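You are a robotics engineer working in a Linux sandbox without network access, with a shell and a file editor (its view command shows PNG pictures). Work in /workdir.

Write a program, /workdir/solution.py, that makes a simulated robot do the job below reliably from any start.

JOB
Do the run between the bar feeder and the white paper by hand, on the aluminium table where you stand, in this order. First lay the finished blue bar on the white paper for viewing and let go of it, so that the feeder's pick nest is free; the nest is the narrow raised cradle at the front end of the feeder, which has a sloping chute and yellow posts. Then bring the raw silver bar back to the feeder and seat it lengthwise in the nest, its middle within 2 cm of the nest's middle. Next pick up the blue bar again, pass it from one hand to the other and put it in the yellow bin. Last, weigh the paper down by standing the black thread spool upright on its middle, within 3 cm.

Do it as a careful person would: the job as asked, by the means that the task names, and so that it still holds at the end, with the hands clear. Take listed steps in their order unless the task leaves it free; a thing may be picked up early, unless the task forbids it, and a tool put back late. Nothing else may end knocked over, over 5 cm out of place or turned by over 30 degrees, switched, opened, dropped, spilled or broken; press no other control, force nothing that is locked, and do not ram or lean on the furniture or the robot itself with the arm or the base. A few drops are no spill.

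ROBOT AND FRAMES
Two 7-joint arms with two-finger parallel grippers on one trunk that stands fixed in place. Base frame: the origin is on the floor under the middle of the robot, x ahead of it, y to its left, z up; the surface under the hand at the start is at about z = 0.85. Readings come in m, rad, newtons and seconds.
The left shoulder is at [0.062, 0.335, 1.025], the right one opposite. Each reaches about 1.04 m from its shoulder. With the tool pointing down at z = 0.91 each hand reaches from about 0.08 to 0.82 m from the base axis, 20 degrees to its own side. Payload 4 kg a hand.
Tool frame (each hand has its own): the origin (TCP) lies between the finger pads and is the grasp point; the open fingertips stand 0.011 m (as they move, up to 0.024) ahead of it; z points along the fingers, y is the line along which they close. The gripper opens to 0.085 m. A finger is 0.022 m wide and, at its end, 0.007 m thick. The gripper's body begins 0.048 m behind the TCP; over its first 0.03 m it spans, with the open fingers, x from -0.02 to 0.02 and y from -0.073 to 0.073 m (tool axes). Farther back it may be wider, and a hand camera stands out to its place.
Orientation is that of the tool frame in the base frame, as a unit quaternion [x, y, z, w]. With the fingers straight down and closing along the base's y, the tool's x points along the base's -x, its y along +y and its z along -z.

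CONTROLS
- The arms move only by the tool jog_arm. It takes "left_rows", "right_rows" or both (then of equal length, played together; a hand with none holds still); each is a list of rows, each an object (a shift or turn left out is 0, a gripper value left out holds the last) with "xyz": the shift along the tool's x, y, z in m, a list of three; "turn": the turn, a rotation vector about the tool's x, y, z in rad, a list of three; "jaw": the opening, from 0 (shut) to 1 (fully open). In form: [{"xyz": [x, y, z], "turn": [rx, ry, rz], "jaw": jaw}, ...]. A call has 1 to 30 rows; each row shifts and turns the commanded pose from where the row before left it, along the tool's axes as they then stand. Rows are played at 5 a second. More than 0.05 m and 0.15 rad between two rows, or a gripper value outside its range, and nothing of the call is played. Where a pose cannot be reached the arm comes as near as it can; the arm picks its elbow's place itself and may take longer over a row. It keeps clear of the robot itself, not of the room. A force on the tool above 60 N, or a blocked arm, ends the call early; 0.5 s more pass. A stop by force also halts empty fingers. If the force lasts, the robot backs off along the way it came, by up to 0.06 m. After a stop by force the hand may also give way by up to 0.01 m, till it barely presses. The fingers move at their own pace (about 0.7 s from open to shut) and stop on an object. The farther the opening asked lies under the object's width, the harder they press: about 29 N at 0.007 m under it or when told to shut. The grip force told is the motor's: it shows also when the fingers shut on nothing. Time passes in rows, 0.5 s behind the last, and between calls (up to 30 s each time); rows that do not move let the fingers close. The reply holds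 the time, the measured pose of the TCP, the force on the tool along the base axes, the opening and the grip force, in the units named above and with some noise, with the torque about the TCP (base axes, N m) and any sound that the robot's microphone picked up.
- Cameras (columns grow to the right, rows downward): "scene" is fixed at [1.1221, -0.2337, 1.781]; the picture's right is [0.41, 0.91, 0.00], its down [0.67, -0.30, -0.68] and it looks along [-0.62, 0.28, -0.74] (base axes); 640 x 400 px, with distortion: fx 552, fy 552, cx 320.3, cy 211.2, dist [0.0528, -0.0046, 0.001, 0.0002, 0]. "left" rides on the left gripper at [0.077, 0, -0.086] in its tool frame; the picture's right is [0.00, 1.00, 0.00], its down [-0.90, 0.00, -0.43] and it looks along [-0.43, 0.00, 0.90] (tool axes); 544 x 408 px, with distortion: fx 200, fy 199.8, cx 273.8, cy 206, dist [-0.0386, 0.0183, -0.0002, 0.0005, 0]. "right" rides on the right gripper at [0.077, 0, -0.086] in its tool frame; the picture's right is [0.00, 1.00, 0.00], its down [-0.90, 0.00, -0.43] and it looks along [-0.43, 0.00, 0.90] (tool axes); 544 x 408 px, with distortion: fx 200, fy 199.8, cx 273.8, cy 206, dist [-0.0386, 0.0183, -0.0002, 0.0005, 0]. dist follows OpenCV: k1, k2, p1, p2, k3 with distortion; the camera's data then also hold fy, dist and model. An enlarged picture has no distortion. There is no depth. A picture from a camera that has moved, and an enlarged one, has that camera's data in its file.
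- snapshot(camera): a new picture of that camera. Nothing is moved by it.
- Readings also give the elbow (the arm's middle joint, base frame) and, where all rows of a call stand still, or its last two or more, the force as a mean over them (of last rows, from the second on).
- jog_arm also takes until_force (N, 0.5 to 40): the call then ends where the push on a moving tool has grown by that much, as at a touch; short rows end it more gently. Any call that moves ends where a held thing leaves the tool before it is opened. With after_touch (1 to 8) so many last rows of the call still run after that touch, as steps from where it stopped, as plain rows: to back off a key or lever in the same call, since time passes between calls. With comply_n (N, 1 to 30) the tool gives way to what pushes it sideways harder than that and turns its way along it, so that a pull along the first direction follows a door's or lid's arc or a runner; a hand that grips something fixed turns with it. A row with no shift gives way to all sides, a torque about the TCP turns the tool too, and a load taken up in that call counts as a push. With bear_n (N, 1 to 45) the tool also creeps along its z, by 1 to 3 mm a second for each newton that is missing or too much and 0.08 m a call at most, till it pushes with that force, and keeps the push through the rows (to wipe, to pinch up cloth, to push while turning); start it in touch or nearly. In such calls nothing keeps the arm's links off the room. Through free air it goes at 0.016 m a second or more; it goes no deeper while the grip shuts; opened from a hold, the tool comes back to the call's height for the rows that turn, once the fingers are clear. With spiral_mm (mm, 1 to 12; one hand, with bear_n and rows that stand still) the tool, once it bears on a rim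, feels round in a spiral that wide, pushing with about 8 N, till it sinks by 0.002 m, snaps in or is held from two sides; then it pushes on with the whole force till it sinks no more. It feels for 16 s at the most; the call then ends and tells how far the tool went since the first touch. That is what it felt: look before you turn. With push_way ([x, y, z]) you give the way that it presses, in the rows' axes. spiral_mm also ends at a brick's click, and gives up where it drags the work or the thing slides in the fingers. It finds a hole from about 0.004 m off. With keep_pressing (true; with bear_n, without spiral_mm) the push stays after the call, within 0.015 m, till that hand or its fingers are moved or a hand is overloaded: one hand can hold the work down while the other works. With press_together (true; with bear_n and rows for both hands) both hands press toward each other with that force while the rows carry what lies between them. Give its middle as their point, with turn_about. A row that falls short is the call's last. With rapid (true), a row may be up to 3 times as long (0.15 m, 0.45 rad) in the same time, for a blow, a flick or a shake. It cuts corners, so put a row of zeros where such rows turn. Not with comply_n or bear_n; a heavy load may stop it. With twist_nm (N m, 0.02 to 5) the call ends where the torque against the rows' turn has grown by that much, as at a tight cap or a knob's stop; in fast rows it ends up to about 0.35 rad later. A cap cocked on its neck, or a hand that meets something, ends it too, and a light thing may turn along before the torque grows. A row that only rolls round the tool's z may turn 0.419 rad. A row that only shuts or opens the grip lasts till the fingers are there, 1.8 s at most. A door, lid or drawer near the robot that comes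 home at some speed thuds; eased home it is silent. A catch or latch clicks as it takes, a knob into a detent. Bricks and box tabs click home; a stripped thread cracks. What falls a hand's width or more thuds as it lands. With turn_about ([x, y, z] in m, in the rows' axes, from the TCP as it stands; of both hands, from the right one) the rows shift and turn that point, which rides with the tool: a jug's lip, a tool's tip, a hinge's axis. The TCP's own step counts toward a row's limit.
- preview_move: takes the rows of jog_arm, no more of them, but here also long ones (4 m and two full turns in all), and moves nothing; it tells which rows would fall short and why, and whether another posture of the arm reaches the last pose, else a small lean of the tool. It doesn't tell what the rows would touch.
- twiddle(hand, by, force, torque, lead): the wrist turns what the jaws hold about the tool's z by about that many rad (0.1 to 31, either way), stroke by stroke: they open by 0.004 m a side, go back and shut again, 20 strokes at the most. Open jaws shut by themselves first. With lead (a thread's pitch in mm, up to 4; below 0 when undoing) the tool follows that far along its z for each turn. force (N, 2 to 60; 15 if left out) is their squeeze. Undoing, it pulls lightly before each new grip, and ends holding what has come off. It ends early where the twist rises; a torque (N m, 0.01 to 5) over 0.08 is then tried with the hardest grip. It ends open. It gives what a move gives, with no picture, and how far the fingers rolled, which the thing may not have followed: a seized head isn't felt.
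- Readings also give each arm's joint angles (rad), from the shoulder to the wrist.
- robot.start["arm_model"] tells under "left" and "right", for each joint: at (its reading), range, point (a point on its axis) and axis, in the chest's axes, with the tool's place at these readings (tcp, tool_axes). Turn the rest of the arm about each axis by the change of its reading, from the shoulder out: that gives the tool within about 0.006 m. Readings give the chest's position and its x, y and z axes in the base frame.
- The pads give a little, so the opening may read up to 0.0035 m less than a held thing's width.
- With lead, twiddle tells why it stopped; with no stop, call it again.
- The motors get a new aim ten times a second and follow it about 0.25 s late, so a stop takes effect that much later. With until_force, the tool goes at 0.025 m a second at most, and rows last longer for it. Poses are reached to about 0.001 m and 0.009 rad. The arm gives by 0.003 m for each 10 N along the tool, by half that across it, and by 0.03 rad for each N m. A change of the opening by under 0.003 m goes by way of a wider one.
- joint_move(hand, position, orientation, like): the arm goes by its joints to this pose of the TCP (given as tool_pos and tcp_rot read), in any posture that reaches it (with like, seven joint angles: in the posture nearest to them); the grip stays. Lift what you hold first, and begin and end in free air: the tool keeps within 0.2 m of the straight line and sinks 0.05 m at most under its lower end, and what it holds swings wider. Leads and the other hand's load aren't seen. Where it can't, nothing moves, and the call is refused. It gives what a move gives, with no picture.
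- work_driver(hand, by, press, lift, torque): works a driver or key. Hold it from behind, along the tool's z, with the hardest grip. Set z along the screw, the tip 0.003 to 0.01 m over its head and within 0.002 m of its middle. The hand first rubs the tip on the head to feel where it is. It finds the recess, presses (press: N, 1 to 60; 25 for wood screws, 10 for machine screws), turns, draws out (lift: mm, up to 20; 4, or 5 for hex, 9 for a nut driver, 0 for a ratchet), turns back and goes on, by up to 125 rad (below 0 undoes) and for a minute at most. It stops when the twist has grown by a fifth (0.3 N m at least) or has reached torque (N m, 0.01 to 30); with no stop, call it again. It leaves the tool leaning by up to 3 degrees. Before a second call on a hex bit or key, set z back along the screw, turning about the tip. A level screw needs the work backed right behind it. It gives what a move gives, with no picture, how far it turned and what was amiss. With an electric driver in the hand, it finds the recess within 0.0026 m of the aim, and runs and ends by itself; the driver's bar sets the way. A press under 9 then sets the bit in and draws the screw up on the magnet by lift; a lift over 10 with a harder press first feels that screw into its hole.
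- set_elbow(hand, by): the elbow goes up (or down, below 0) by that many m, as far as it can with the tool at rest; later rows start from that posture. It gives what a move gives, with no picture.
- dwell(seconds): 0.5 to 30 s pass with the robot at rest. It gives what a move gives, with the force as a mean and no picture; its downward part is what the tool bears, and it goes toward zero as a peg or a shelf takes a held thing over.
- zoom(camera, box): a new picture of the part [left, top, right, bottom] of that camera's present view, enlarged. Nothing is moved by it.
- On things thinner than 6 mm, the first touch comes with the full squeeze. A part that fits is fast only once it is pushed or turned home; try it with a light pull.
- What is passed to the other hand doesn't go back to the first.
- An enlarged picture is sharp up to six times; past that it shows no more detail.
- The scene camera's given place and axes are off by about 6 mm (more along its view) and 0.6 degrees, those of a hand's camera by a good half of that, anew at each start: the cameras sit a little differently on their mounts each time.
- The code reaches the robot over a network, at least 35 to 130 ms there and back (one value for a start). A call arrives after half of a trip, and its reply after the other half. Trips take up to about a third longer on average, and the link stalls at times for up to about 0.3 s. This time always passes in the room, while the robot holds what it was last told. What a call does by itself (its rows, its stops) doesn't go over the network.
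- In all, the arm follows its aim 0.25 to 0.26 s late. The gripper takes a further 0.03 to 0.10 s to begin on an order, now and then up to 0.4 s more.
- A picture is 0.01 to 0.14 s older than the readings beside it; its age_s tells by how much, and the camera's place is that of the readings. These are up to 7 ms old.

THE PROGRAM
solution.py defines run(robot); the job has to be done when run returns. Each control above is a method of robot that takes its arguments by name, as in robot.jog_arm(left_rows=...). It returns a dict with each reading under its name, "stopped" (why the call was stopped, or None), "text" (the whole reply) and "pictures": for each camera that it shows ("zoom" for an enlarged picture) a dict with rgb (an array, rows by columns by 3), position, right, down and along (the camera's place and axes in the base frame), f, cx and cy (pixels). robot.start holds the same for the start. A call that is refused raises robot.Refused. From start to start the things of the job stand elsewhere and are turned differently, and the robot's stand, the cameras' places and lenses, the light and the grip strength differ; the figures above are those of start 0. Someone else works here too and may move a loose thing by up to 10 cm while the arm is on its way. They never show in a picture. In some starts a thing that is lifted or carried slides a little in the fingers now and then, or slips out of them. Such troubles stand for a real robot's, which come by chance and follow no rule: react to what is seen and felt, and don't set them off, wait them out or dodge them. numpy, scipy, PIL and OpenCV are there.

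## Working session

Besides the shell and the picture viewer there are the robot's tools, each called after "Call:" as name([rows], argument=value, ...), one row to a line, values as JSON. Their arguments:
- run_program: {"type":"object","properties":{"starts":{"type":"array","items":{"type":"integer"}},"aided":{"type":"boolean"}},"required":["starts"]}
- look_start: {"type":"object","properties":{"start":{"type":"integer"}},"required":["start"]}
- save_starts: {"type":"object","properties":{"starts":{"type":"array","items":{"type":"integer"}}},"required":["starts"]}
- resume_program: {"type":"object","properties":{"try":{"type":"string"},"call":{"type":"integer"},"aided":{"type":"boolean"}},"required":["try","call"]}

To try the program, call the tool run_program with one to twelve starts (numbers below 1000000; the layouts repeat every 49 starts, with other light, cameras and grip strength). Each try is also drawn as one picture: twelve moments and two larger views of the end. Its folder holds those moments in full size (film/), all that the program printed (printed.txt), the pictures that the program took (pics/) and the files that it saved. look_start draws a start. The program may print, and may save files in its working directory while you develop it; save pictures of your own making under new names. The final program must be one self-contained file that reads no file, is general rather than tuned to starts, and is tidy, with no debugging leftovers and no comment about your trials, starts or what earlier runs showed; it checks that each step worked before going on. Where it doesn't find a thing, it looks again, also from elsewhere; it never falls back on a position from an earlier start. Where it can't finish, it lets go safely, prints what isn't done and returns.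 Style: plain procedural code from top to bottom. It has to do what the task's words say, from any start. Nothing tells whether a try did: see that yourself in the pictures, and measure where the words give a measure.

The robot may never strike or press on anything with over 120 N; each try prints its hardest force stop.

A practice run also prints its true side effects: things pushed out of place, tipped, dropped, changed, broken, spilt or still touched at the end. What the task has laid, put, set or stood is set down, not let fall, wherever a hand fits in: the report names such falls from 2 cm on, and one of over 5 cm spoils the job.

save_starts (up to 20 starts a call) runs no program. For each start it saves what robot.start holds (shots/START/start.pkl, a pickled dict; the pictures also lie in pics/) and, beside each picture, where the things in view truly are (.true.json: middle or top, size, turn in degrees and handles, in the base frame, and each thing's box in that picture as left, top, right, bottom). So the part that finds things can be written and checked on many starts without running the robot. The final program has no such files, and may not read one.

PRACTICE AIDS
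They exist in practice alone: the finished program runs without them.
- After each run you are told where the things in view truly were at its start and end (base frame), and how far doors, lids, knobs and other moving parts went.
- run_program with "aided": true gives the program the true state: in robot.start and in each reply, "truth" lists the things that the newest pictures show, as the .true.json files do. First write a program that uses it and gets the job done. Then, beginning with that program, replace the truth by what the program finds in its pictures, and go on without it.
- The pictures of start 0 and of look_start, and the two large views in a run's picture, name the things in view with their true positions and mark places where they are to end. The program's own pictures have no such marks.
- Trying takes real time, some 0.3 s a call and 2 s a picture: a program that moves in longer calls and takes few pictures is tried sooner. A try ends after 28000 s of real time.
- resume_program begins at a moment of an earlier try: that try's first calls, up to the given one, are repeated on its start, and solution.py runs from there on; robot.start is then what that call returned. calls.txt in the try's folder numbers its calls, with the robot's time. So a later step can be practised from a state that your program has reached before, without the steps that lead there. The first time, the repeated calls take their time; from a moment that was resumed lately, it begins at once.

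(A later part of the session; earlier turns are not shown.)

View /workdir/runs/032_start132/film.png

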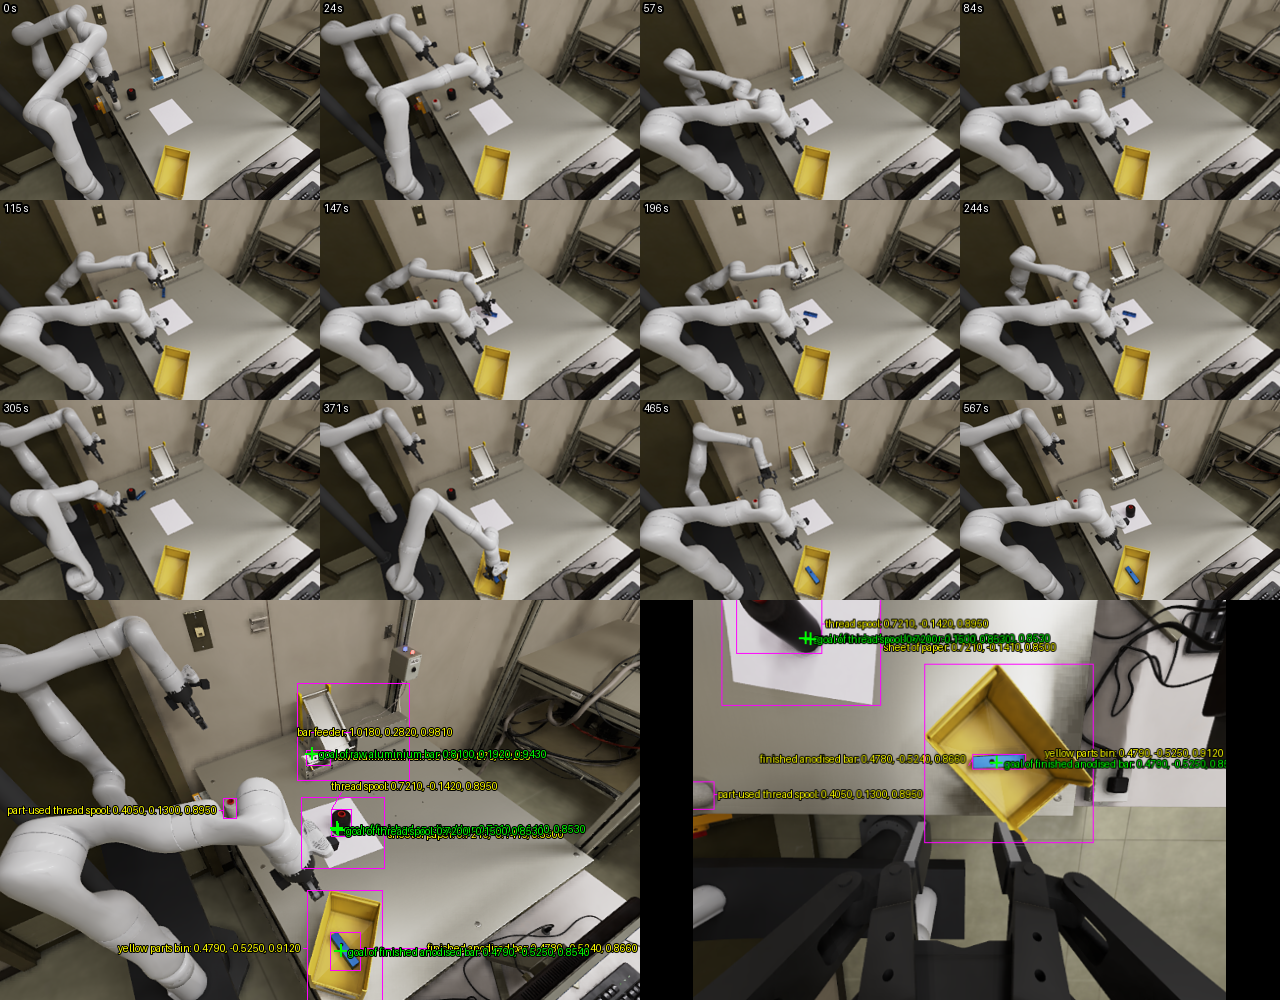

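```bash
cd /workdir && cat src/d_act.py | head -420
```

```text
# ---------------------------------------------------------------- moving

def jog(world, hand, rows, **options):
    """Play the rows and check that nothing held has been lost. Returns whether the arm was stopped early."""
    world["reply"] = world["robot"].jog_arm(**{hand + "_rows": rows + [{"xyz": [0, 0, 0]}]}, **options)
    for holder, (name, _) in list(world["held"].items()):
        if opening_of(world, holder) < WIDTH[name] - 8 * MM:
            x, y = held_pose(world, holder)[:2, 3]
            world["things"][name] = flat_pose(x, y, TABLE + resting_height(name), yaw_of(held_pose(world, holder)))
            world["measured"].discard(name)
            del world["held"][holder]
            set_opening(world, holder, RELEASE[name])
            raise Trouble(f"the {name} slipped out of the {holder} hand")
    return bool(world["reply"]["stopped"])


def follow(world, hand, poses, **options):
    """Jog through the poses. Returns whether the arm was stopped early."""
    for first in range(0, len(poses), 29):
        chain = [tool_pose(world, hand), *poses[first:first + 29]]
        steps = [np.linalg.inv(a) @ b for a, b in zip(chain, chain[1:])]
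        rows = [{"xyz": limited(step[:3, 3], 0.049), "turn": limited(turn_vector(step[:3, :3]), 0.149)}
                for step in steps]
        if jog(world, hand, rows, **options):
            return True
    return False


def limited(vector, size):
    return (unit(vector) * min(np.linalg.norm(vector), size)).tolist()


def apart(first, second):
    """How far two poses differ; ten degrees count as about a centimetre."""
    angle = np.linalg.norm(turn_vector(first[:3, :3].T @ second[:3, :3]))
    return np.linalg.norm(first[:3, 3] - second[:3, 3]) + 0.05 * angle


def set_opening(world, hand, opening):
    jog(world, hand, [{"jaw": float(np.clip(opening / FULL_OPENING, 0, 1))}])


def squeeze(world, hand, name):
    """Grip with full force, but not so far that the fingers could catch a spool by its core if it slips."""
    set_opening(world, hand, WIDTH[name] - 0.018 if name in SPOOL_RADIUS else 0.0)


def paced_path(world, hand, route):
    """Poses along the route, so close that no joint has to hurry, which would swing the elbow out."""
    route = [tool_pose(world, hand)] + route
    angles = arm_along(world, hand, path_through(hand, route, 0.04, 0.12))[0]
    slower = np.clip(np.abs(np.diff(angles, axis=0)).max() / 0.16, 1, 3)
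    return path_through(hand, route, 0.04 / slower, 0.12 / slower)


def raise_elbow(world, hand):
    world["reply"] = world["robot"].set_elbow(hand=hand, by=0.15)


def travel(world, hand, goal, tolerance=0.012):
    """Move through free air, round whatever is in the way; raise the elbow where it would swing into the room."""
    for leg in range(8):
        nearly = leg > 0 and apart(tool_pose(world, hand), goal) < 0.02
        path = paced_path(world, hand, [goal] if nearly else plan_route(world, hand, goal))
        gaps = arm_along(world, hand, path)[1]
        cramped = np.flatnonzero(gaps[1:] < min(0.038 if leg < 2 else 0.02, gaps[0] - 2 * MM))
        if follow(world, hand, path[:cramped[0]] if len(cramped) else path):
            reason = world["reply"]["stopped"]
            jog(world, hand, [])
            raise_elbow(world, hand)
            raise Trouble(f"the {hand} arm was stopped: {reason}")
        if len(cramped):
            raise_elbow(world, hand)
        elif apart(tool_pose(world, hand), goal) < (tolerance if leg < 2 else max(tolerance, 4 * MM)):
            return
    world["dead ends"].append(wrist_of(goal))
    raise Trouble(f"the {hand} arm can't get there")


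def creep(world, hand, goal, step, force):
    """Move straight to the pose, but stop at a touch. Returns whether there was one."""
    path = path_between(hand, tool_pose(world, hand), goal, step, 0.03)
    return follow(world, hand, path, until_force=force)


def withdraw(world, hand, goal):
    if creep(world, hand, goal, 5 * MM, 20):
        raise Trouble(f"the {hand} hand met something on its way out")


def unwind(world, hand):
    """Roll the tool away from the end of the last joint, where poses don't tell which way round it is."""
    angles = np.array(world["reply"][hand + "_joint angles"])
    _, axes, tool = arm_at(world, hand, angles)
    roll = float(-0.14 * np.sign(angles[-1] * axes[-1] @ tool[:3, 2]))
    jog(world, hand, [{"turn": [0, 0, roll]}] * int(max(abs(angles[-1]) - 2, 0) / 0.14))


def park(world, hand):
    y = 0.32 if hand == "left" else max(-0.45, world["things"].get("feeder", np.eye(4))[1, 3] - 0.76)
    pose = leaning_pose([0.42, y, TABLE + 0.33], np.radians(15))
    if apart(tool_pose(world, hand), pose) > 0.03:
        travel(world, hand, pose, 0.03)


# ---------------------------------------------------------------- looking

# For each thing: the ways to look at it, from how far, and how much round it to enlarge.
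LOOKS = {
    "feeder": ([(0, 0, -1), (0, 0.55, -1)], 0.26, 0.12),
    "blue bar": ([(0, -0.1, -1), (0.6, 0, -1), (0, 0.5, -1)], 0.27, 0.085),
    "raw bar": ([(0, 0.4, -1), (0.3, 0, -1)], 0.24, 0.085),
    "black spool": ([(0.4, -0.25, -1), (0.1, 0.45, -1)], 0.29, 0.09),
    "paper": ([(0, 0, -1), (0.7, 0, -1)], 0.36, 0.19),
    "bin": ([(0, 0, -1)], 0.4, 0.19),
}
LOOK_AT = {"feeder": (0.04, 0.01, 0.0), "bin": (0.0, 0.0, 0.07)}
# Lookouts high over the table as (x, y, lean in degrees): two for the first look round, two more for a search.
LOOKOUTS = {"left": [(0.48, 0.2, 25), (0.66, 0.26, 40), (0.4, 0.36, 10), (0.72, 0.02, 40)],
            "right": [(0.48, -0.3, 25), (0.68, -0.25, 35), (0.38, -0.12, 10), (0.7, -0.42, 35)]}


def go_to_lookout(world, hand, index):
    x, y, lean = LOOKOUTS[hand][index]
    travel(world, hand, leaning_pose([x, y, TABLE + 0.35], np.radians(lean)), 0.03)


def look_round(world, hand, lookouts):
    views = []
    for index in lookouts:
        go_to_lookout(world, hand, index)
        views.append(wide_view(world, hand))
    return views


def places_to_look(world, hand, name):
    """Where the thing was last, then where pictures from here and from ever more lookouts put it."""
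    if name in world["things"]:
        yield world["things"][name]
    views = [wide_view(world, "scene"), wide_view(world, hand)]
    yield from guesses(world, name, views)[:2]
    for lookouts in ((0, 1), (2, 3)):
        views += look_round(world, hand, lookouts)
        yield from guesses(world, name, views)
    if name in BARS:
        yield seat_of(world["things"]["feeder"])
    if OTHER[hand] not in world["held"]:
        park(world, hand)
        views += look_round(world, OTHER[hand], range(4))
        park(world, OTHER[hand])
        yield from guesses(world, name, views)


def look_closely(world, hand, name, guess):
    ways, distance, radius = LOOKS[name]
    point, views = apply(guess, np.array([LOOK_AT.get(name, (0.0, 0.0, 0.0))]))[0], []
    for way in ways:
        pose = plan_look(world, hand, point, way, distance)
        if pose is not None:
            travel(world, hand, pose)
            views.append(close_view(world, hand, point, radius))
    return measure(world, name, views, guess) if views else None


def locate(world, hand, name):
    """Measure the thing from close by, searching for it if it isn't where it was."""
    world["measured"].discard(name)
    for guess in places_to_look(world, hand, name):
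        pose = look_closely(world, hand, name, guess)
        if pose is not None and np.linalg.norm((pose - guess)[:3, 3]) > 0.04:
            pose = look_closely(world, hand, name, pose)
        if pose is not None:
            world["things"][name] = pose
            world["measured"].add(name)
            return
    world["missed"].add(name)
    raise Trouble(f"the {name} can't be found")


def glance(world, hand, name):
    """Measure the thing again from where the hand is. Returns how far it has moved; infinity if it is gone."""
    known = world["things"][name]
    view = wide_view(world, hand) if name == "bin" else close_view(world, hand, known[:3, 3], 0.075)
    pose = measure(world, name, [view], known)
    if pose is None:
        world["measured"].discard(name)
        return np.inf
    world["things"][name] = pose
    world["measured"].add(name)
    return apart(pose, known)


def check_grip(world, hand):
    """See how a held bar lies in the fingers now. Returns how far it has slid."""
    name, known, tool = world["held"][hand][0], held_pose(world, hand), tool_pose(world, hand)
    if name in SPOOL_RADIUS:
        return 0.0
    pose = measure_in_hand(world, hand, close_view(world, hand, (tool @ [0.035, 0, 0.015, 1])[:3], 0.07))
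    world["held"][hand] = name, np.linalg.inv(pose) @ tool
    return apart(pose, known)


def survey(world):
    """Calibrate the hand cameras on the fingers and find everything that stands on the table."""
    views = [wide_view(world, "scene")]
    for hand in ("right", "left"):
        unwind(world, hand)
        set_opening(world, hand, FULL_OPENING)
        seen, pads = [], []
        for index in (0, 1):
            seen += look_round(world, hand, [index])
            pads.append(close_view(world, hand, tool_pose(world, hand)[:3, 3], 0.06))
        fix = mount_error(pads, world["mount"][hand])
        world["mount"][hand] = world["mount"][hand] @ fix
        views += [dict(view, pose=view["pose"] @ fix) for view in seen]
    for name in ("feeder", "bin", "black spool", "white spool", "blue bar", "paper", "raw bar"):
        found = guesses(world, name, views, standing=True)
        if not found and len(views) < 7:
            views += look_round(world, "left", (2, 3))
            found = guesses(world, name, views, standing=True)
        if found:
            world["things"][name] = found[0]
        elif name == "feeder":
            raise Trouble("the feeder can't be found")
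    locate(world, "right", "bin")
    park(world, "right")
    locate(world, "left", "feeder")
    locate(world, "left", "raw bar")
    if "black spool" not in world["things"]:
        locate(world, "left", "black spool")


# ---------------------------------------------------------------- picking, placing and passing

def choose_pick(world, hand, name, place):
    """A square grip if there is a good one; else a slanted one, or one for either hand to move the thing clear."""
    kinds = [(hand, place, False, 0), (hand, place, True, 0.7),
             (hand, "clear spot", False, 2), (hand, "clear spot", True, 3)]
    if place != "bin":
        kinds += [(OTHER[hand], "clear spot", False, 3.5), (OTHER[hand], "clear spot", True, 4.5)]
    options = []
    for picker, target, slanted, extra in kinds:
        needed = not options or min(option[0] for option in options) > 1.5 * extra + 0.5
        if needed and (not slanted or (name in BARS and target in ("paper", "clear spot"))):
            plan = plan_pick(world, picker, name, target, slanted)
            if plan:
                options.append((plan[0] + extra, picker, target, plan[1:]))
    if not options:
        world["measured"].discard(name)
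        raise Trouble(f"there is no safe grip on the {name}")
    return min(options, key=lambda option: option[0])[1:]


def pick(world, hand, name, place):
    """Take the thing up with a grip that suits the place. Returns where it can go with that grip."""
    if name not in world["measured"]:
        park(world, OTHER[hand])
        locate(world, hand, name)
    hand, target, (pose, grip, opening, (way_in, way_out)) = choose_pick(world, hand, name, place)
    planned = world["things"][name]
    park(world, OTHER[hand])
    set_opening(world, hand, opening)
    travel(world, hand, shifted(pose, way_in), 2 * MM)
    if glance(world, hand, name) > 6 * MM:
        raise Trouble(f"the {name} has been moved")
    pose = world["things"][name] @ np.linalg.inv(planned) @ pose
    travel(world, hand, shifted(pose, way_in), MM)
    if creep(world, hand, pose, 4 * MM, 4) and apart(tool_pose(world, hand), pose) > 4 * MM:
        world["measured"].discard(name)
        withdraw(world, hand, shifted(pose, way_in))
        raise Trouble(f"the fingers met something on their way to the {name}")
    squeeze(world, hand, name)
    world["measured"].discard(name)
    widest = WIDTH[name] if name in SPOOL_RADIUS else 2 * np.abs(pose[:3, 1] @ planned[:3, 1:3]) @ BAR[1:]
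    if WIDTH[name] - 5 * MM < opening_of(world, hand) < widest + 3 * MM:
        world["held"][hand] = name, grip
        del world["things"][name]
        if not creep(world, hand, shifted(pose, way_out), 5 * MM, 12):
            check_grip(world, hand)
            return target
        world["things"][name] = held_pose(world, hand)
        del world["held"][hand]
    set_opening(world, hand, opening)
    withdraw(world, hand, shifted(pose, way_in))
    raise Trouble(f"the fingers didn't get the {name} free")


def let_go(world, hand, way_out):
    name = world["held"][hand][0]
    world["things"][name] = held_pose(world, hand)
    del world["held"][hand]
    set_opening(world, hand, min(FULL_OPENING, max(RELEASE[name], opening_of(world, hand) + 0.012)))
    withdraw(world, hand, shifted(tool_pose(world, hand), way_out))


def put(world, hand, place):
    """Set the held thing down by touch and let go. Returns False, still holding it, if its grip doesn't allow that."""
    name, aside = world["held"][hand][0], np.zeros(3)
    for _ in range(6):
        if place in ("paper", "bin") and place not in world["measured"]:
            locate(world, hand, place)
        placing = workable_placing(world, hand, name, place, world["held"][hand][1][None], np.zeros(1))
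        if not placing:
            return False
        goal, (way_out, way_in) = placing[2:]
        travel(world, hand, shifted(goal, way_in) @ world["held"][hand][1], 2 * MM)
        if check_grip(world, hand) > 4 * MM or (place == "bin" and glance(world, hand, "bin") > 8 * MM):
            continue
        pose = shifted(goal, aside) @ world["held"][hand][1]
        travel(world, hand, shifted(pose, way_in), 0.7 * MM)
        touched = (creep(world, hand, shifted(pose, 5 * MM * unit(way_in)), 3 * MM, 3)
                   or creep(world, hand, shifted(pose, -18 * MM * unit(way_in)), MM, 2.5))
        short = (tool_pose(world, hand) - pose)[:3, 3] @ unit(way_in)
        if touched and short < (0.007 if place == "nest" else 0.04 if name in SPOOL_RADIUS else 0.018):
            let_go(world, hand, way_out)
            world["things"][name] = goal
            world["measured"].add(name)
            world["spots"] += [goal[:3, 3]] * (place == "clear spot")
            return True
        withdraw(world, hand, shifted(pose, way_in))
        world["measured"].discard(place)
        if place == "nest":  # the chute's wall, uphill, is met sooner than the lip, downhill
            aside += seat_of(world["things"]["feeder"])[:3, 1] * (-1.5 if short > 0.019 else 1.5) * MM
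    raise Trouble(f"the {name} doesn't come to rest at the {place}")


def slide_paper_back(world, hand, name):
    """A slip onto the paper may nudge it. If it is bare, the shut fingertips draw it back to where it lay."""
    paper = world["things"]["paper"]
    shift = limited(world.setdefault("paper's place", paper[:3, 3]) - paper[:3, 3], 0.04)
    if np.linalg.norm(shift) < 0.01:
        return
    locate(world, hand, name)
    lean, heading = np.radians(grid((0, 15, 30, 45), (-40, 0, 40)))
    poses = leaning_pose(paper[:3, 3], lean, bearing_of(hand, paper) + heading) @ make_pose(-fingertip(0.0) * UP)
    costs = lean ** 2 + sum(strain(hand, ends) + tightness(clearance(ends, hand_balls(0.0), obstacles(world)) / 4)
                            for ends in (poses, shifted(poses, shift)))
    if costs.min() > 4 or distance_to((paper, PAPER, 0.0), world["things"][name][None, :3, 3])[0] < 0.06:
        return
    del world["paper's place"]
    set_opening(world, hand, 0.0)
    travel(world, hand, shifted(poses[np.argmin(costs)], 0.025 * UP), 3 * MM)
    if creep(world, hand, shifted(poses[np.argmin(costs)], -8 * MM * UP), 2 * MM, 2.5):
        pose = tool_pose(world, hand)
        path = path_between(hand, pose, shifted(pose, shift), 2 * MM, 0.03)
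        follow(world, hand, path, bear_n=4, push_way=(-UP @ pose[:3, :3]).tolist())
    withdraw(world, hand, shifted(tool_pose(world, hand), 0.03 * UP))
    set_opening(world, hand, FULL_OPENING)
    locate(world, hand, "paper")


def bring(world, hand, name, place):
    """Get the thing to the place, by way of a clear spot on the table if it needs a better grip."""
    if place == "paper" and not world["held"]:
        park(world, OTHER[hand])
        locate(world, hand, place)
        slide_paper_back(world, hand, name)
    for _ in range(3):
        target = place if world["held"] else pick(world, hand, name, place)
        holder = next(iter(world["held"]))
        if (holder, target) == (hand, place) and (place == "other hand" or put(world, hand, place)):
            return
        if not put(world, holder, "clear spot"):
            break
    raise Trouble(f"the {name} can't be brought to the {place}")


def pass_over(world, giver, taker):
    name = world["held"][giver][0]
    check_grip(world, giver)
    plan = plan_handover(world, giver, taker, "bin") or plan_handover(world, giver, taker, "clear spot")
    if not plan:
        put(world, giver, "clear spot")
        raise Trouble("this grip leaves no room for the other hand")
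    (stand, face, grip), back = plan, make_pose(-0.07 * UP)
    travel(world, giver, stand @ back)
    travel(world, giver, stand)
    set_opening(world, taker, OPENINGS[name][-1])
    travel(world, taker, held_pose(world, giver) @ face @ grip @ back)
    if check_grip(world, giver) > 5 * MM:
        raise Trouble(f"the {name} has slid in the fingers")
    pose = held_pose(world, giver) @ face @ grip
    travel(world, taker, pose @ back, MM)
    if not creep(world, taker, pose, 4 * MM, 4):
        squeeze(world, taker, name)
    if abs(opening_of(world, taker) - WIDTH[name]) > 5 * MM:
        set_opening(world, taker, OPENINGS[name][-1])
        withdraw(world, taker, pose @ back)
        raise Trouble(f"the {taker} hand didn't get hold of the {name}")
    world["held"], world["passed"] = {taker: (name, grip)}, True
    set_opening(world, giver, OPENINGS[name][-1])
    withdraw(world, giver, tool_pose(world, giver) @ back)


# ---------------------------------------------------------------- the job

def where_on(world, hand, name, place):
    """The thing's pose in the frame of the place, as it is seen now."""
    if name not in world["measured"] or glance(world, hand, name) == np.inf:
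        locate(world, hand, name)
    if place == "paper":
        locate(world, hand, place)
    return np.linalg.inv(world["things"][place]) @ world["things"][name]


def in_bin(world):
    return np.all(np.abs(where_on(world, "right", "blue bar", "bin")[:3, 3]) < [0.11, 0.068, 0.08])


def lay_blue_bar_on_paper(world):
    bring(world, "left", "blue bar", "paper")
    bar = where_on(world, "left", "blue bar", "paper")
    if np.any(np.abs(apply(bar, corners(BAR))[:, :2]) > PAPER[:2]):
        raise Trouble("the blue bar isn't wholly on the paper")


def seat_raw_bar(world):
    bring(world, "left", "raw bar", "nest")
```

Call:
run_program(starts=[138,139,140,141,143,144,145,146,147,148,149,150])

```text
start 138: the program ran to its end; ended at 310 s after 151 calls; force stops 0; side effects: none; picture: runs/033_start138/film.png
truly, at the start (base frame, m): finished anodised bar middle [0.732, 0.154, 0.862], turned 103.0 degrees; sheet of paper middle [0.668, -0.098, 0.85]; raw aluminium bar middle [0.409, 0.096, 0.862], turned -90.0 degrees; bar feeder middle [0.968, 0.332, 0.981], turned -90.0 degrees; done bin top [0.688, -0.427, 0.854], turned 91.0 degrees; thread spool middle [0.491, 0.437, 0.895], turned 175.0 degrees; part-used thread spool middle [0.328, 0.18, 0.895], turned -90.0 degrees
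truly, at the end (base frame, m): finished anodised bar middle [0.688, -0.437, 0.866], turned -129.0 degrees; sheet of paper middle [0.668, -0.099, 0.85]; raw aluminium bar middle [0.765, 0.237, 0.926], turned -90.0 degrees; bar feeder middle [0.968, 0.332, 0.981], turned -90.0 degrees; done bin top [0.688, -0.427, 0.854], turned 91.0 degrees; thread spool middle [0.668, -0.097, 0.895], turned 10.0 degrees; part-used thread spool middle [0.328, 0.18, 0.895], turned -90.0 degrees; yellow parts bin middle [0.688, -0.427, 0.912], turned 91.0 degrees
truly, parts that move: feeder ram slides from 0 (shut) to 124 (open) mm: 0 at the start, 0 to 0 on the way, 0 at the end
Done: find the things on the table.
Done: lay the blue bar on the paper.
Done: seat the raw bar in the nest.
Done: pass the blue bar to the other hand and put it in the bin.
Done: stand the black spool on the paper.

start 139: the program ran to its end; ended at 278 s after 243 calls; force stops 0; side effects: none; picture: runs/033_start139/film.png
truly, at the start (base frame, m): finished anodised bar middle [0.761, 0.287, 0.926], turned -90.0 degrees; sheet of paper middle [0.668, -0.048, 0.85]; raw aluminium bar middle [0.555, 0.155, 0.862], turned -90.0 degrees; bar feeder middle [0.968, 0.382, 0.981], turned -90.0 degrees; done bin top [0.621, -0.488, 0.854], turned 102.0 degrees; thread spool middle [0.612, 0.313, 0.895], turned -87.0 degrees; part-used thread spool middle [0.361, 0.23, 0.895], turned -90.0 degrees
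truly, at the end (base frame, m): finished anodised bar middle [0.761, 0.287, 0.926], turned -90.0 degrees; sheet of paper middle [0.668, -0.048, 0.85]; raw aluminium bar middle [0.555, 0.155, 0.862], turned -90.0 degrees; bar feeder middle [0.968, 0.382, 0.981], turned -90.0 degrees; done bin top [0.621, -0.488, 0.854], turned 102.0 degrees; thread spool middle [0.612, 0.313, 0.895], turned -87.0 degrees; part-used thread spool middle [0.361, 0.23, 0.895], turned -90.0 degrees; yellow parts bin middle [0.621, -0.488, 0.912], turned 102.0 degrees; computer plug middle [0.38, -0.7, 0.838], turned -90.0 degrees
truly, parts that move: feeder ram slides from 0 (shut) to 124 (open) mm: 0 at the start, 0 to 0 on the way, 0 at the end
Trouble: the left arm can't get there.
Trouble: the right arm can't get there.
Trouble: the right arm can't get there.
Trouble: the right arm can't get there.
Trouble: the right arm can't get there.
Trouble: the right arm can't get there.
Trouble: the right arm can't get there.
Trouble: the right arm can't get there.
Trouble: the right arm can't get there.
Trouble: the right arm can't get there.
Trouble: the right arm can't get there.
Trouble: the right arm can't get there.
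Trouble: the right arm can't get there.
Trouble: the right arm can't get there.
Trouble: the right arm can't get there.
Not done: find the things on the table.
Not done: lay the blue bar on the paper.
Not done: seat the raw bar in the nest.
Not done: pass the blue bar to the other hand and put it in the bin.
Not done: stand the black spool on the paper.

start 140: the program ran to its end; ended at 464 s after 239 calls; force stops 0; side effects: none; picture: runs/033_start140/film.png
truly, at the start (base frame, m): finished anodised bar middle [0.748, 0.219, 0.862], turned -73.0 degrees; sheet of paper middle [0.668, -0.048, 0.85]; raw aluminium bar middle [0.418, 0.113, 0.862], turned -90.0 degrees; bar feeder middle [0.968, 0.382, 0.981], turned -90.0 degrees; done bin top [0.429, -0.426, 0.854], turned 137.0 degrees; thread spool middle [0.607, 0.404, 0.895], turned 67.0 degrees; part-used thread spool middle [0.366, 0.23, 0.895], turned -90.0 degrees
truly, at the end (base frame, m): finished anodised bar middle [0.439, -0.433, 0.866], turned -6.0 degrees; sheet of paper middle [0.668, -0.048, 0.85]; raw aluminium bar middle [0.768, 0.287, 0.926], turned -90.0 degrees; bar feeder middle [0.968, 0.382, 0.981], turned -90.0 degrees; done bin top [0.435, -0.43, 0.854], turned 134.0 degrees; thread spool middle [0.672, -0.049, 0.895], turned -5.0 degrees; yellow parts bin middle [0.435, -0.43, 0.912], turned 134.0 degrees; part-used thread spool middle [0.366, 0.23, 0.895], turned -90.0 degrees; computer plug middle [0.38, -0.7, 0.838], turned -90.0 degrees
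truly, parts that move: feeder ram slides from 0 (shut) to 124 (open) mm: 0 at the start, 0 to 0 on the way, 0 at the end; main switch turns from 0 (shut) to 90 (open) degrees: 90 at the start, 90 to 90 on the way, 90 at the end
Done: find the things on the table.
Done: lay the blue bar on the paper.
Done: seat the raw bar in the nest.
Trouble: the blue bar slipped out of the left hand.
Trouble: the blue bar slipped out of the right hand.
Trouble: the fingers met something on their way to the blue bar.
Done: pass the blue bar to the other hand and put it in the bin.
Trouble: the black spool has been moved.
Done: stand the black spool on the paper.

start 141: the program ran to its end; ended at 325 s after 163 calls; force stops 0; side effects: none; picture: runs/033_start141/film.png
truly, at the start (base frame, m): finished anodised bar middle [0.761, 0.237, 0.926], turned -90.0 degrees; sheet of paper middle [0.668, -0.098, 0.85]; raw aluminium bar middle [0.444, 0.081, 0.862], turned -90.0 degrees; bar feeder middle [0.968, 0.332, 0.981], turned -90.0 degrees; done bin top [0.543, -0.431, 0.854], turned -64.0 degrees; thread spool middle [0.652, 0.417, 0.895], turned -1.0 degrees; part-used thread spool middle [0.42, 0.199, 0.895], turned -90.0 degrees
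truly, at the end (base frame, m): finished anodised bar middle [0.539, -0.42, 0.866], turned -85.0 degrees; sheet of paper middle [0.668, -0.099, 0.85]; raw aluminium bar middle [0.769, 0.237, 0.926], turned -90.0 degrees; bar feeder middle [0.968, 0.332, 0.981], turned -90.0 degrees; done bin top [0.543, -0.431, 0.854], turned -64.0 degrees; thread spool middle [0.669, -0.099, 0.895], turned -105.0 degrees; part-used thread spool middle [0.42, 0.199, 0.895], turned -90.0 degrees; yellow parts bin middle [0.543, -0.431, 0.912], turned -64.0 degrees
truly, parts that move: feeder ram slides from 0 (shut) to 124 (open) mm: 0 at the start, 0 to 0 on the way, 0 at the end; main switch turns from 0 (shut) to 90 (open) degrees: 90 at the start, 90 to 90 on the way, 90 at the end
Done: find the things on the table.
Done: lay the blue bar on the paper.
Done: seat the raw bar in the nest.
Done: pass the blue bar to the other hand and put it in the bin.
Trouble: the black spool has been moved.
Done: stand the black spool on the paper.

start 143: the program ran to its end; ended at 349 s after 173 calls; force stops 0; side effects: none; picture: runs/033_start143/film.png
truly, at the start (base frame, m): finished anodised bar middle [0.792, 0.298, 0.935], turned -6.0 degrees; sheet of paper middle [0.668, -0.048, 0.85]; raw aluminium bar middle [0.558, 0.219, 0.862], turned -90.0 degrees; bar feeder middle [0.968, 0.382, 0.981], turned -90.0 degrees; done bin top [0.504, -0.513, 0.854], turned -80.0 degrees; thread spool middle [0.549, 0.301, 0.895], turned -95.0 degrees; part-used thread spool middle [0.432, 0.23, 0.895], turned -90.0 degrees
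truly, at the end (base frame, m): finished anodised bar middle [0.503, -0.514, 0.866], turned -28.0 degrees; sheet of paper middle [0.664, -0.042, 0.85]; raw aluminium bar middle [0.769, 0.287, 0.926], turned -90.0 degrees; bar feeder middle [0.968, 0.382, 0.981], turned -90.0 degrees; done bin top [0.504, -0.513, 0.854], turned -80.0 degrees; thread spool middle [0.671, -0.049, 0.895], turned -175.0 degrees; part-used thread spool middle [0.432, 0.23, 0.895], turned -90.0 degrees; yellow parts bin middle [0.504, -0.513, 0.912], turned -80.0 degrees; computer plug middle [0.38, -0.7, 0.838], turned -90.0 degrees
truly, parts that move: feeder ram slides from 0 (shut) to 124 (open) mm: 0 at the start, 0 to 0 on the way, 0 at the end; escape key slides from 0 (shut) to 3 (open) mm: -0 at the start, -0 to -0 on the way, -0 at the end; f-one key slides from 0 (shut) to 3 (open) mm: -0 at the start, -0 to -0 on the way, -0 at the end; tilde key slides from 0 (shut) to 3 (open) mm: -0 at the start, -0 to -0 on the way, -0 at the end; main switch turns from 0 (shut) to 90 (open) degrees: 90 at the start, 90 to 90 on the way, 90 at the end
Done: find the things on the table.
Done: lay the blue bar on the paper.
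Done: seat the raw bar in the nest.
Done: pass the blue bar to the other hand and put it in the bin.
Done: stand the black spool on the paper.

start 144: the program ran to its end; ended at 301 s after 146 calls; force stops 0; side effects: none; picture: runs/033_start144/film.png
truly, at the start (base frame, m): finished anodised bar middle [0.726, 0.129, 0.862], turned -81.0 degrees; sheet of paper middle [0.668, -0.098, 0.85]; raw aluminium bar middle [0.535, 0.078, 0.862], turned -90.0 degrees; bar feeder middle [0.968, 0.332, 0.981], turned -90.0 degrees; done bin top [0.475, -0.485, 0.854], turned 97.0 degrees; thread spool middle [0.504, 0.197, 0.895], turned 157.0 degrees; part-used thread spool middle [0.359, 0.18, 0.895], turned -90.0 degrees
truly, at the end (base frame, m): finished anodised bar middle [0.473, -0.475, 0.866], turned 137.0 degrees; sheet of paper middle [0.669, -0.099, 0.85]; raw aluminium bar middle [0.764, 0.237, 0.926], turned -90.0 degrees; bar feeder middle [0.968, 0.332, 0.981], turned -90.0 degrees; done bin top [0.475, -0.485, 0.854], turned 97.0 degrees; thread spool middle [0.668, -0.099, 0.895], turned 67.0 degrees; yellow parts bin middle [0.475, -0.485, 0.912], turned 97.0 degrees; part-used thread spool middle [0.359, 0.18, 0.895], turned -90.0 degrees
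truly, parts that move: feeder ram slides from 0 (shut) to 124 (open) mm: 0 at the start, 0 to 0 on the way, 0 at the end
Done: find the things on the table.
Done: lay the blue bar on the paper.
Done: seat the raw bar in the nest.
Done: pass the blue bar to the other hand and put it in the bin.
Done: stand the black spool on the paper.

start 145: the program ran to its end; ended at 388 s after 194 calls; force stops 0; side effects: none; picture: runs/033_start145/film.png
truly, at the start (base frame, m): finished anodised bar middle [0.761, 0.187, 0.926], turned -90.0 degrees; sheet of paper middle [0.668, -0.148, 0.85]; raw aluminium bar middle [0.411, -0.043, 0.862], turned -90.0 degrees; bar feeder middle [0.968, 0.282, 0.981], turned -90.0 degrees; done bin top [0.649, -0.535, 0.854], turned 25.0 degrees; thread spool middle [0.483, 0.164, 0.895], turned 107.0 degrees; part-used thread spool middle [0.341, 0.13, 0.895], turned -90.0 degrees
truly, at the end (base frame, m): finished anodised bar middle [0.637, -0.54, 0.866], turned -17.0 degrees; sheet of paper middle [0.668, -0.145, 0.85]; raw aluminium bar middle [0.765, 0.187, 0.926], turned -90.0 degrees; bar feeder middle [0.968, 0.282, 0.981], turned -90.0 degrees; done bin top [0.649, -0.535, 0.854], turned 25.0 degrees; thread spool middle [0.665, -0.147, 0.895], turned 92.0 degrees; part-used thread spool middle [0.341, 0.13, 0.895], turned -90.0 degrees; yellow parts bin middle [0.649, -0.535, 0.912], turned 25.0 degrees
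truly, parts that move: feeder ram slides from 0 (shut) to 124 (open) mm: 0 at the start, 0 to 0 on the way, 0 at the end; main switch turns from 0 (shut) to 90 (open) degrees: 90 at the start, 90 to 90 on the way, 90 at the end
Done: find the things on the table.
Done: lay the blue bar on the paper.
Done: seat the raw bar in the nest.
Done: pass the blue bar to the other hand and put it in the bin.
Trouble: the black spool has been moved.
Trouble: the black spool slipped out of the left hand.
Done: stand the black spool on the paper.

start 146: the program ran to its end; ended at 303 s after 141 calls; force stops 0; side effects: none; picture: runs/033_start146/film.png
truly, at the start (base frame, m): finished anodised bar middle [0.679, 0.225, 0.863], turned -42.0 degrees; sheet of paper middle [0.618, 0.052, 0.85]; raw aluminium bar middle [0.429, 0.292, 0.862], turned -90.0 degrees; bar feeder middle [0.918, 0.482, 0.981], turned -90.0 degrees; done bin top [0.578, -0.349, 0.854], turned 83.0 degrees; thread spool middle [0.546, 0.378, 0.895], turned 173.0 degrees; part-used thread spool middle [0.311, 0.33, 0.895], turned -90.0 degrees
truly, at the end (base frame, m): finished anodised bar middle [0.576, -0.351, 0.866], turned -138.0 degrees; sheet of paper middle [0.619, 0.051, 0.85]; raw aluminium bar middle [0.716, 0.387, 0.926], turned -90.0 degrees; bar feeder middle [0.918, 0.482, 0.981], turned -90.0 degrees; done bin top [0.578, -0.349, 0.854], turned 83.0 degrees; thread spool middle [0.62, 0.052, 0.895], turned 173.0 degrees; part-used thread spool middle [0.311, 0.33, 0.895], turned -90.0 degrees; yellow parts bin middle [0.578, -0.349, 0.912], turned 83.0 degrees; computer plug middle [0.33, -0.6, 0.838], turned -90.0 degrees; desk computer middle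 [0.723, -0.625, 1.074], turned -90.0 degrees; power lead middle [0.536, -0.601, 0.836]
truly, parts that move: feeder ram slides from 0 (shut) to 124 (open) mm: 0 at the start, 0 to 0 on the way, 0 at the end; escape key slides from 0 (shut) to 3 (open) mm: -0 at the start, -0 to -0 on the way, -0 at the end
Done: find the things on the table.
Done: lay the blue bar on the paper.
Done: seat the raw bar in the nest.
Done: pass the blue bar to the other hand and put it in the bin.
Done: stand the black spool on the paper.

start 147: the program ran to its end; ended at 396 s after 206 calls; force stops 0; side effects: none; picture: runs/033_start147/film.png
truly, at the start (base frame, m): finished anodised bar middle [0.695, 0.107, 0.862], turned 70.0 degrees; sheet of paper middle [0.668, -0.098, 0.85]; raw aluminium bar middle [0.456, 0.093, 0.862], turned -90.0 degrees; bar feeder middle [0.968, 0.332, 0.981], turned -90.0 degrees; done bin top [0.423, -0.296, 0.854], turned -148.0 degrees; thread spool middle [0.56, 0.417, 0.895], turned -42.0 degrees; part-used thread spool middle [0.33, 0.18, 0.895], turned -90.0 degrees; yellow parts bin middle [0.423, -0.296, 0.912], turned -148.0 degrees
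truly, at the end (base frame, m): finished anodised bar middle [0.432, -0.29, 0.866], turned 18.0 degrees; sheet of paper middle [0.669, -0.099, 0.85]; raw aluminium bar middle [0.769, 0.237, 0.926], turned -90.0 degrees; bar feeder middle [0.968, 0.332, 0.981], turned -90.0 degrees; done bin top [0.423, -0.296, 0.854], turned -148.0 degrees; thread spool middle [0.669, -0.1, 0.895], turned -48.0 degrees; yellow parts bin middle [0.423, -0.296, 0.912], turned -148.0 degrees; part-used thread spool middle [0.33, 0.18, 0.895], turned -90.0 degrees
truly, parts that move: feeder ram slides from 0 (shut) to 124 (open) mm: 0 at the start, 0 to 0 on the way, 0 at the end; main switch turns from 0 (shut) to 90 (open) degrees: 90 at the start, 90 to 90 on the way, 90 at the end
Done: find the things on the table.
Trouble: the blue bar slipped out of the left hand.
Done: lay the blue bar on the paper.
Done: seat the raw bar in the nest.
Done: pass the blue bar to the other hand and put it in the bin.
Trouble: the black spool slipped out of the left hand.
Done: stand the black spool on the paper.

start 148: the program ran to its end; ended at 302 s after 147 calls; force stops 0; side effects: none; picture: runs/033_start148/film.png
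truly, at the start (base frame, m): finished anodised bar middle [0.86, 0.033, 0.862], turned 115.0 degrees; sheet of paper middle [0.818, -0.148, 0.85]; raw aluminium bar middle [0.579, 0.006, 0.862], turned -90.0 degrees; bar feeder middle [1.118, 0.282, 0.981], turned -90.0 degrees; done bin top [0.579, -0.519, 0.854], turned -96.0 degrees; thread spool middle [0.589, 0.393, 0.895], turned -69.0 degrees; part-used thread spool middle [0.539, 0.13, 0.895], turned -90.0 degrees
truly, at the end (base frame, m): finished anodised bar middle [0.579, -0.511, 0.866], turned -135.0 degrees; sheet of paper middle [0.814, -0.146, 0.85]; raw aluminium bar middle [0.913, 0.187, 0.926], turned -90.0 degrees; bar feeder middle [1.118, 0.282, 0.981], turned -90.0 degrees; done bin top [0.579, -0.519, 0.854], turned -96.0 degrees; thread spool middle [0.807, -0.14, 0.895], turned -173.0 degrees; yellow parts bin middle [0.579, -0.519, 0.912], turned -96.0 degrees; part-used thread spool middle [0.539, 0.13, 0.895], turned -90.0 degrees; main switch middle [0.37, 0.33, 0.748], turned to 90.0 degrees (shut 0.0, open 90.0)
truly, parts that move: feeder ram slides from 0 (shut) to 124 (open) mm: 0 at the start, 0 to 0 on the way, 0 at the end; main switch turns from 0 (shut) to 90 (open) degrees: 90 at the start, 90 to 90 on the way, 90 at the end
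Done: find the things on the table.
Done: lay the blue bar on the paper.
Done: seat the raw bar in the nest.
Done: pass the blue bar to the other hand and put it in the bin.
Done: stand the black spool on the paper.

start 149: the program ran to its end; ended at 311 s after 155 calls; force stops 0; side effects: none; picture: runs/033_start149/film.png
truly, at the start (base frame, m): finished anodised bar middle [0.793, -0.026, 0.863], turned -3.0 degrees; sheet of paper middle [0.668, -0.099, 0.85]; raw aluminium bar middle [0.354, -0.009, 0.862], turned -90.0 degrees; bar feeder middle [0.968, 0.332, 0.981], turned -90.0 degrees; done bin top [0.617, -0.46, 0.854], turned -119.0 degrees; thread spool middle [0.666, 0.363, 0.895], turned 37.0 degrees; part-used thread spool middle [0.42, 0.206, 0.895], turned -90.0 degrees
truly, at the end (base frame, m): finished anodised bar middle [0.621, -0.452, 0.866], turned 101.0 degrees; sheet of paper middle [0.669, -0.098, 0.85]; raw aluminium bar middle [0.764, 0.237, 0.926], turned -90.0 degrees; bar feeder middle [0.968, 0.332, 0.981], turned -90.0 degrees; done bin top [0.617, -0.46, 0.854], turned -119.0 degrees; thread spool middle [0.674, -0.093, 0.895], turned -74.0 degrees; part-used thread spool middle [0.42, 0.206, 0.895], turned -90.0 degrees; yellow parts bin middle [0.617, -0.46, 0.912], turned -119.0 degrees
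truly, parts that move: feeder ram slides from 0 (shut) to 124 (open) mm: 0 at the start, 0 to 0 on the way, 0 at the end
Done: find the things on the table.
Done: lay the blue bar on the paper.
Done: seat the raw bar in the nest.
Trouble: the blue bar has slid in the fingers.
Done: pass the blue bar to the other hand and put it in the bin.
Done: stand the black spool on the paper.

start 150: the program ran to its end; ended at 344 s after 171 calls; force stops 0; side effects: none; picture: runs/033_start150/film.png
truly, at the start (base frame, m): finished anodised bar middle [0.859, 0.141, 0.862], turned 77.0 degrees; sheet of paper middle [0.818, -0.148, 0.85]; raw aluminium bar middle [0.619, 0.085, 0.862], turned -90.0 degrees; bar feeder middle [1.118, 0.282, 0.981], turned -90.0 degrees; done bin top [0.862, -0.489, 0.854], turned 168.0 degrees; thread spool middle [0.589, 0.397, 0.895], turned 10.0 degrees; part-used thread spool middle [0.57, 0.162, 0.895], turned -90.0 degrees
truly, at the end (base frame, m): finished anodised bar middle [0.867, -0.492, 0.866], turned 84.0 degrees; sheet of paper middle [0.819, -0.148, 0.85]; raw aluminium bar middle [0.915, 0.187, 0.926], turned -90.0 degrees; bar feeder middle [1.118, 0.282, 0.981], turned -90.0 degrees; done bin top [0.862, -0.489, 0.854], turned 168.0 degrees; thread spool middle [0.818, -0.146, 0.895], turned -95.0 degrees; part-used thread spool middle [0.57, 0.162, 0.895], turned -90.0 degrees; main switch middle [0.37, 0.33, 0.748], turned to 90.0 degrees (shut 0.0, open 90.0)
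truly, parts that move: feeder ram slides from 0 (shut) to 124 (open) mm: 0 at the start, 0 to 0 on the way, 0 at the end; main switch turns from 0 (shut) to 90 (open) degrees: 90 at the start, 90 to 90 on the way, 90 at the end
Done: find the things on the table.
Done: lay the blue bar on the paper.
Done: seat the raw bar in the nest.
Done: pass the blue bar to the other hand and put it in the bin.
Done: stand the black spool on the paper.
```

```bash
cd /workdir && sed -n 420,520p src/d_act.py; md5sum solution.py
```

```text
    bring(world, "left", "raw bar", "nest")
    bar = where_on(world, "left", "raw bar", "feeder")
    if abs(bar[0, 3]) > 0.017 or np.linalg.norm(bar[1:3, 3]) > 0.005 or abs(bar[0, 0]) < 0.99:
        raise Trouble("the raw bar isn't seated")


def pass_blue_bar_to_bin(world):
    if not world["passed"]:
        bring(world, "left", "blue bar", "other hand")
        pass_over(world, "left", "right")
    park(world, "left")
    if "right" not in world["held"] and in_bin(world) and not plan_pick(world, "right", "blue bar", "bin"):
        print("The blue bar lies in the bin where the fingers can't take it again.")
    else:
        bring(world, "right", "blue bar", "bin")
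        if not in_bin(world):
            raise Trouble("the blue bar isn't in the bin")
    park(world, "right")


def stand_spool_on_paper(world):
    bring(world, "left", "black spool", "paper")
    spool = where_on(world, "left", "black spool", "paper")
    if np.linalg.norm(spool[:2, 3]) > 0.017 or spool[2, 2] < 0.99:
        raise Trouble("the spool doesn't stand on the paper's middle")


STEPS = [("find the things on the table", survey),
         ("lay the blue bar on the paper", lay_blue_bar_on_paper),
         ("seat the raw bar in the nest", seat_raw_bar),
         ("pass the blue bar to the other hand and put it in the bin", pass_blue_bar_to_bin),
         ("stand the black spool on the paper", stand_spool_on_paper)]


def attempt(world, action, tries):
    """Do the action, again after any trouble. Returns whether it worked in the end."""
    for _ in range(tries):
        try:
            action(world)
            return True
        except (Trouble, world["robot"].Refused, ArithmeticError, ValueError, cv2.error) as trouble:
            print(f"Trouble: {trouble}.")
    return False


def free_hands(world):
    for hand in list(world["held"]):
        put(world, hand, "clear spot")


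def clear_hands(world):
    """Lower whatever is still held till it rests, let go, and take both hands away from the work."""
    for hand in SHOULDER:
        if hand in world["held"]:
            height = tool_pose(world, hand)[2, 3] - TABLE
            creep(world, hand, shifted(tool_pose(world, hand), -height * UP), 3 * MM, 4)
            let_go(world, hand, 0.08 * UP)
        park(world, hand)


def run(robot):
    world = new_world(robot)
    left_to_do = list(STEPS)
    while left_to_do and attempt(world, left_to_do[0][1], 15):
        print(f"Done: {left_to_do.pop(0)[0]}.")
    attempt(world, free_hands, 2)
    attempt(world, clear_hands, 3)
    for words, _ in left_to_do:
        print(f"Not done: {words}.")
e5bcd87dfe9fc871939e436c59cf66a4  solution.py
```

View /workdir/runs/033_start139/film.png

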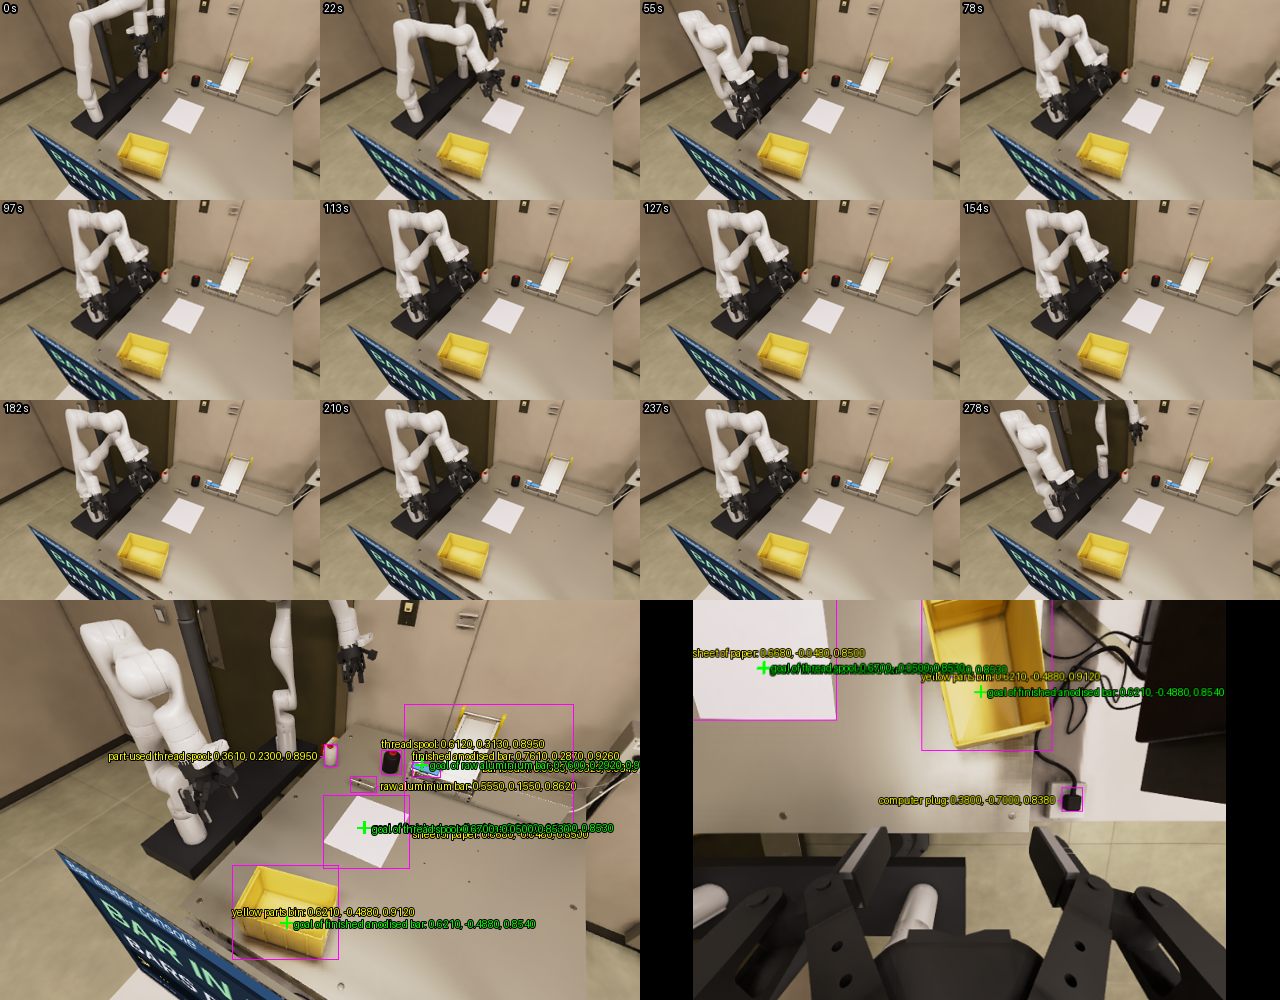

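```bash
cd /workdir && ls runs/033_start139 runs/033_start139/pics | head -60; cut -c1-260 runs/033_start139/calls.txt | head -70
```

```text
runs/033_start139:
calls.txt
film
film.png
pics
printed.txt
solution.py

runs/033_start139/pics:
000_left.json
000_left.png
000_right.json
000_right.png
000_scene.json
000_scene.png
001_scene.json
001_scene.png
006_right.json
006_right.png
007_zoom.json
007_zoom.png
009_right.json
009_right.png
010_zoom.json
010_zoom.png
016_left.json
016_left.png
017_zoom.json
017_zoom.png
019_left.json
019_left.png
020_zoom.json
020_zoom.png
023_zoom.json
023_zoom.png
025_zoom.json
025_zoom.png
029_zoom.json
029_zoom.png
031_zoom.json
031_zoom.png
034_zoom.json
034_zoom.png
036_zoom.json
036_zoom.png
037_scene.json
037_scene.png
038_left.json
038_left.png
041_zoom.json
041_zoom.png
051_scene.json
051_scene.png
055_right.json
055_right.png
056_zoom.json
056_zoom.png
067_scene.json
067_scene.png
071_right.json
1 0.1 s snapshot
2 1.5 s jog_arm
3 2.5 s jog_arm
4 9.3 s jog_arm
5 9.4 s snapshot
6 9.5 s zoom
7 11.8 s jog_arm
8 11.9 s snapshot
9 12.0 s zoom
10 15.0 s jog_arm
11 15.9 s jog_arm
12 22.4 s jog_arm
13 22.5 s snapshot
14 22.6 s zoom
15 24.7 s jog_arm
16 24.8 s snapshot
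17 24.9 s zoom
18 36.5 s jog_arm
19 36.8 s zoom
20 38.8 s jog_arm
21 38.8 s zoom
22 41.7 s jog_arm
23 43.9 s jog_arm
24 44.0 s zoom
25 46.4 s jog_arm
26 46.5 s zoom
27 52.0 s jog_arm
28 52.1 s zoom
29 54.0 s jog_arm
30 54.1 s zoom
31 55.3 s snapshot
32 55.4 s snapshot
33 61.1 s jog_arm
34 61.2 s zoom
35 62.3 s jog_arm
36 63.1 s jog_arm
37 64.0 s jog_arm
38 65.1 s jog_arm
39 65.9 s jog_arm
40 66.8 s jog_arm
41 67.7 s jog_arm
42 68.5 s jog_arm
43 68.6 s snapshot
44 69.4 s jog_arm
45 70.4 s jog_arm
46 72.6 s jog_arm
47 72.6 s snapshot
48 72.7 s zoom
49 77.6 s jog_arm
50 78.8 s jog_arm
51 80.0 s jog_arm
52 81.1 s jog_arm
53 82.3 s jog_arm
54 83.5 s jog_arm
55 84.7 s jog_arm
56 85.8 s jog_arm
57 85.9 s snapshot
58 86.7 s jog_arm
59 87.7 s jog_arm
60 89.2 s jog_arm
61 89.3 s snapshot
62 89.3 s zoom
63 91.0 s jog_arm
64 92.2 s jog_arm
65 93.3 s jog_arm
66 94.5 s jog_arm
67 95.6 s jog_arm
68 96.8 s jog_arm
69 97.9 s jog_arm
70 99.1 s jog_arm
```

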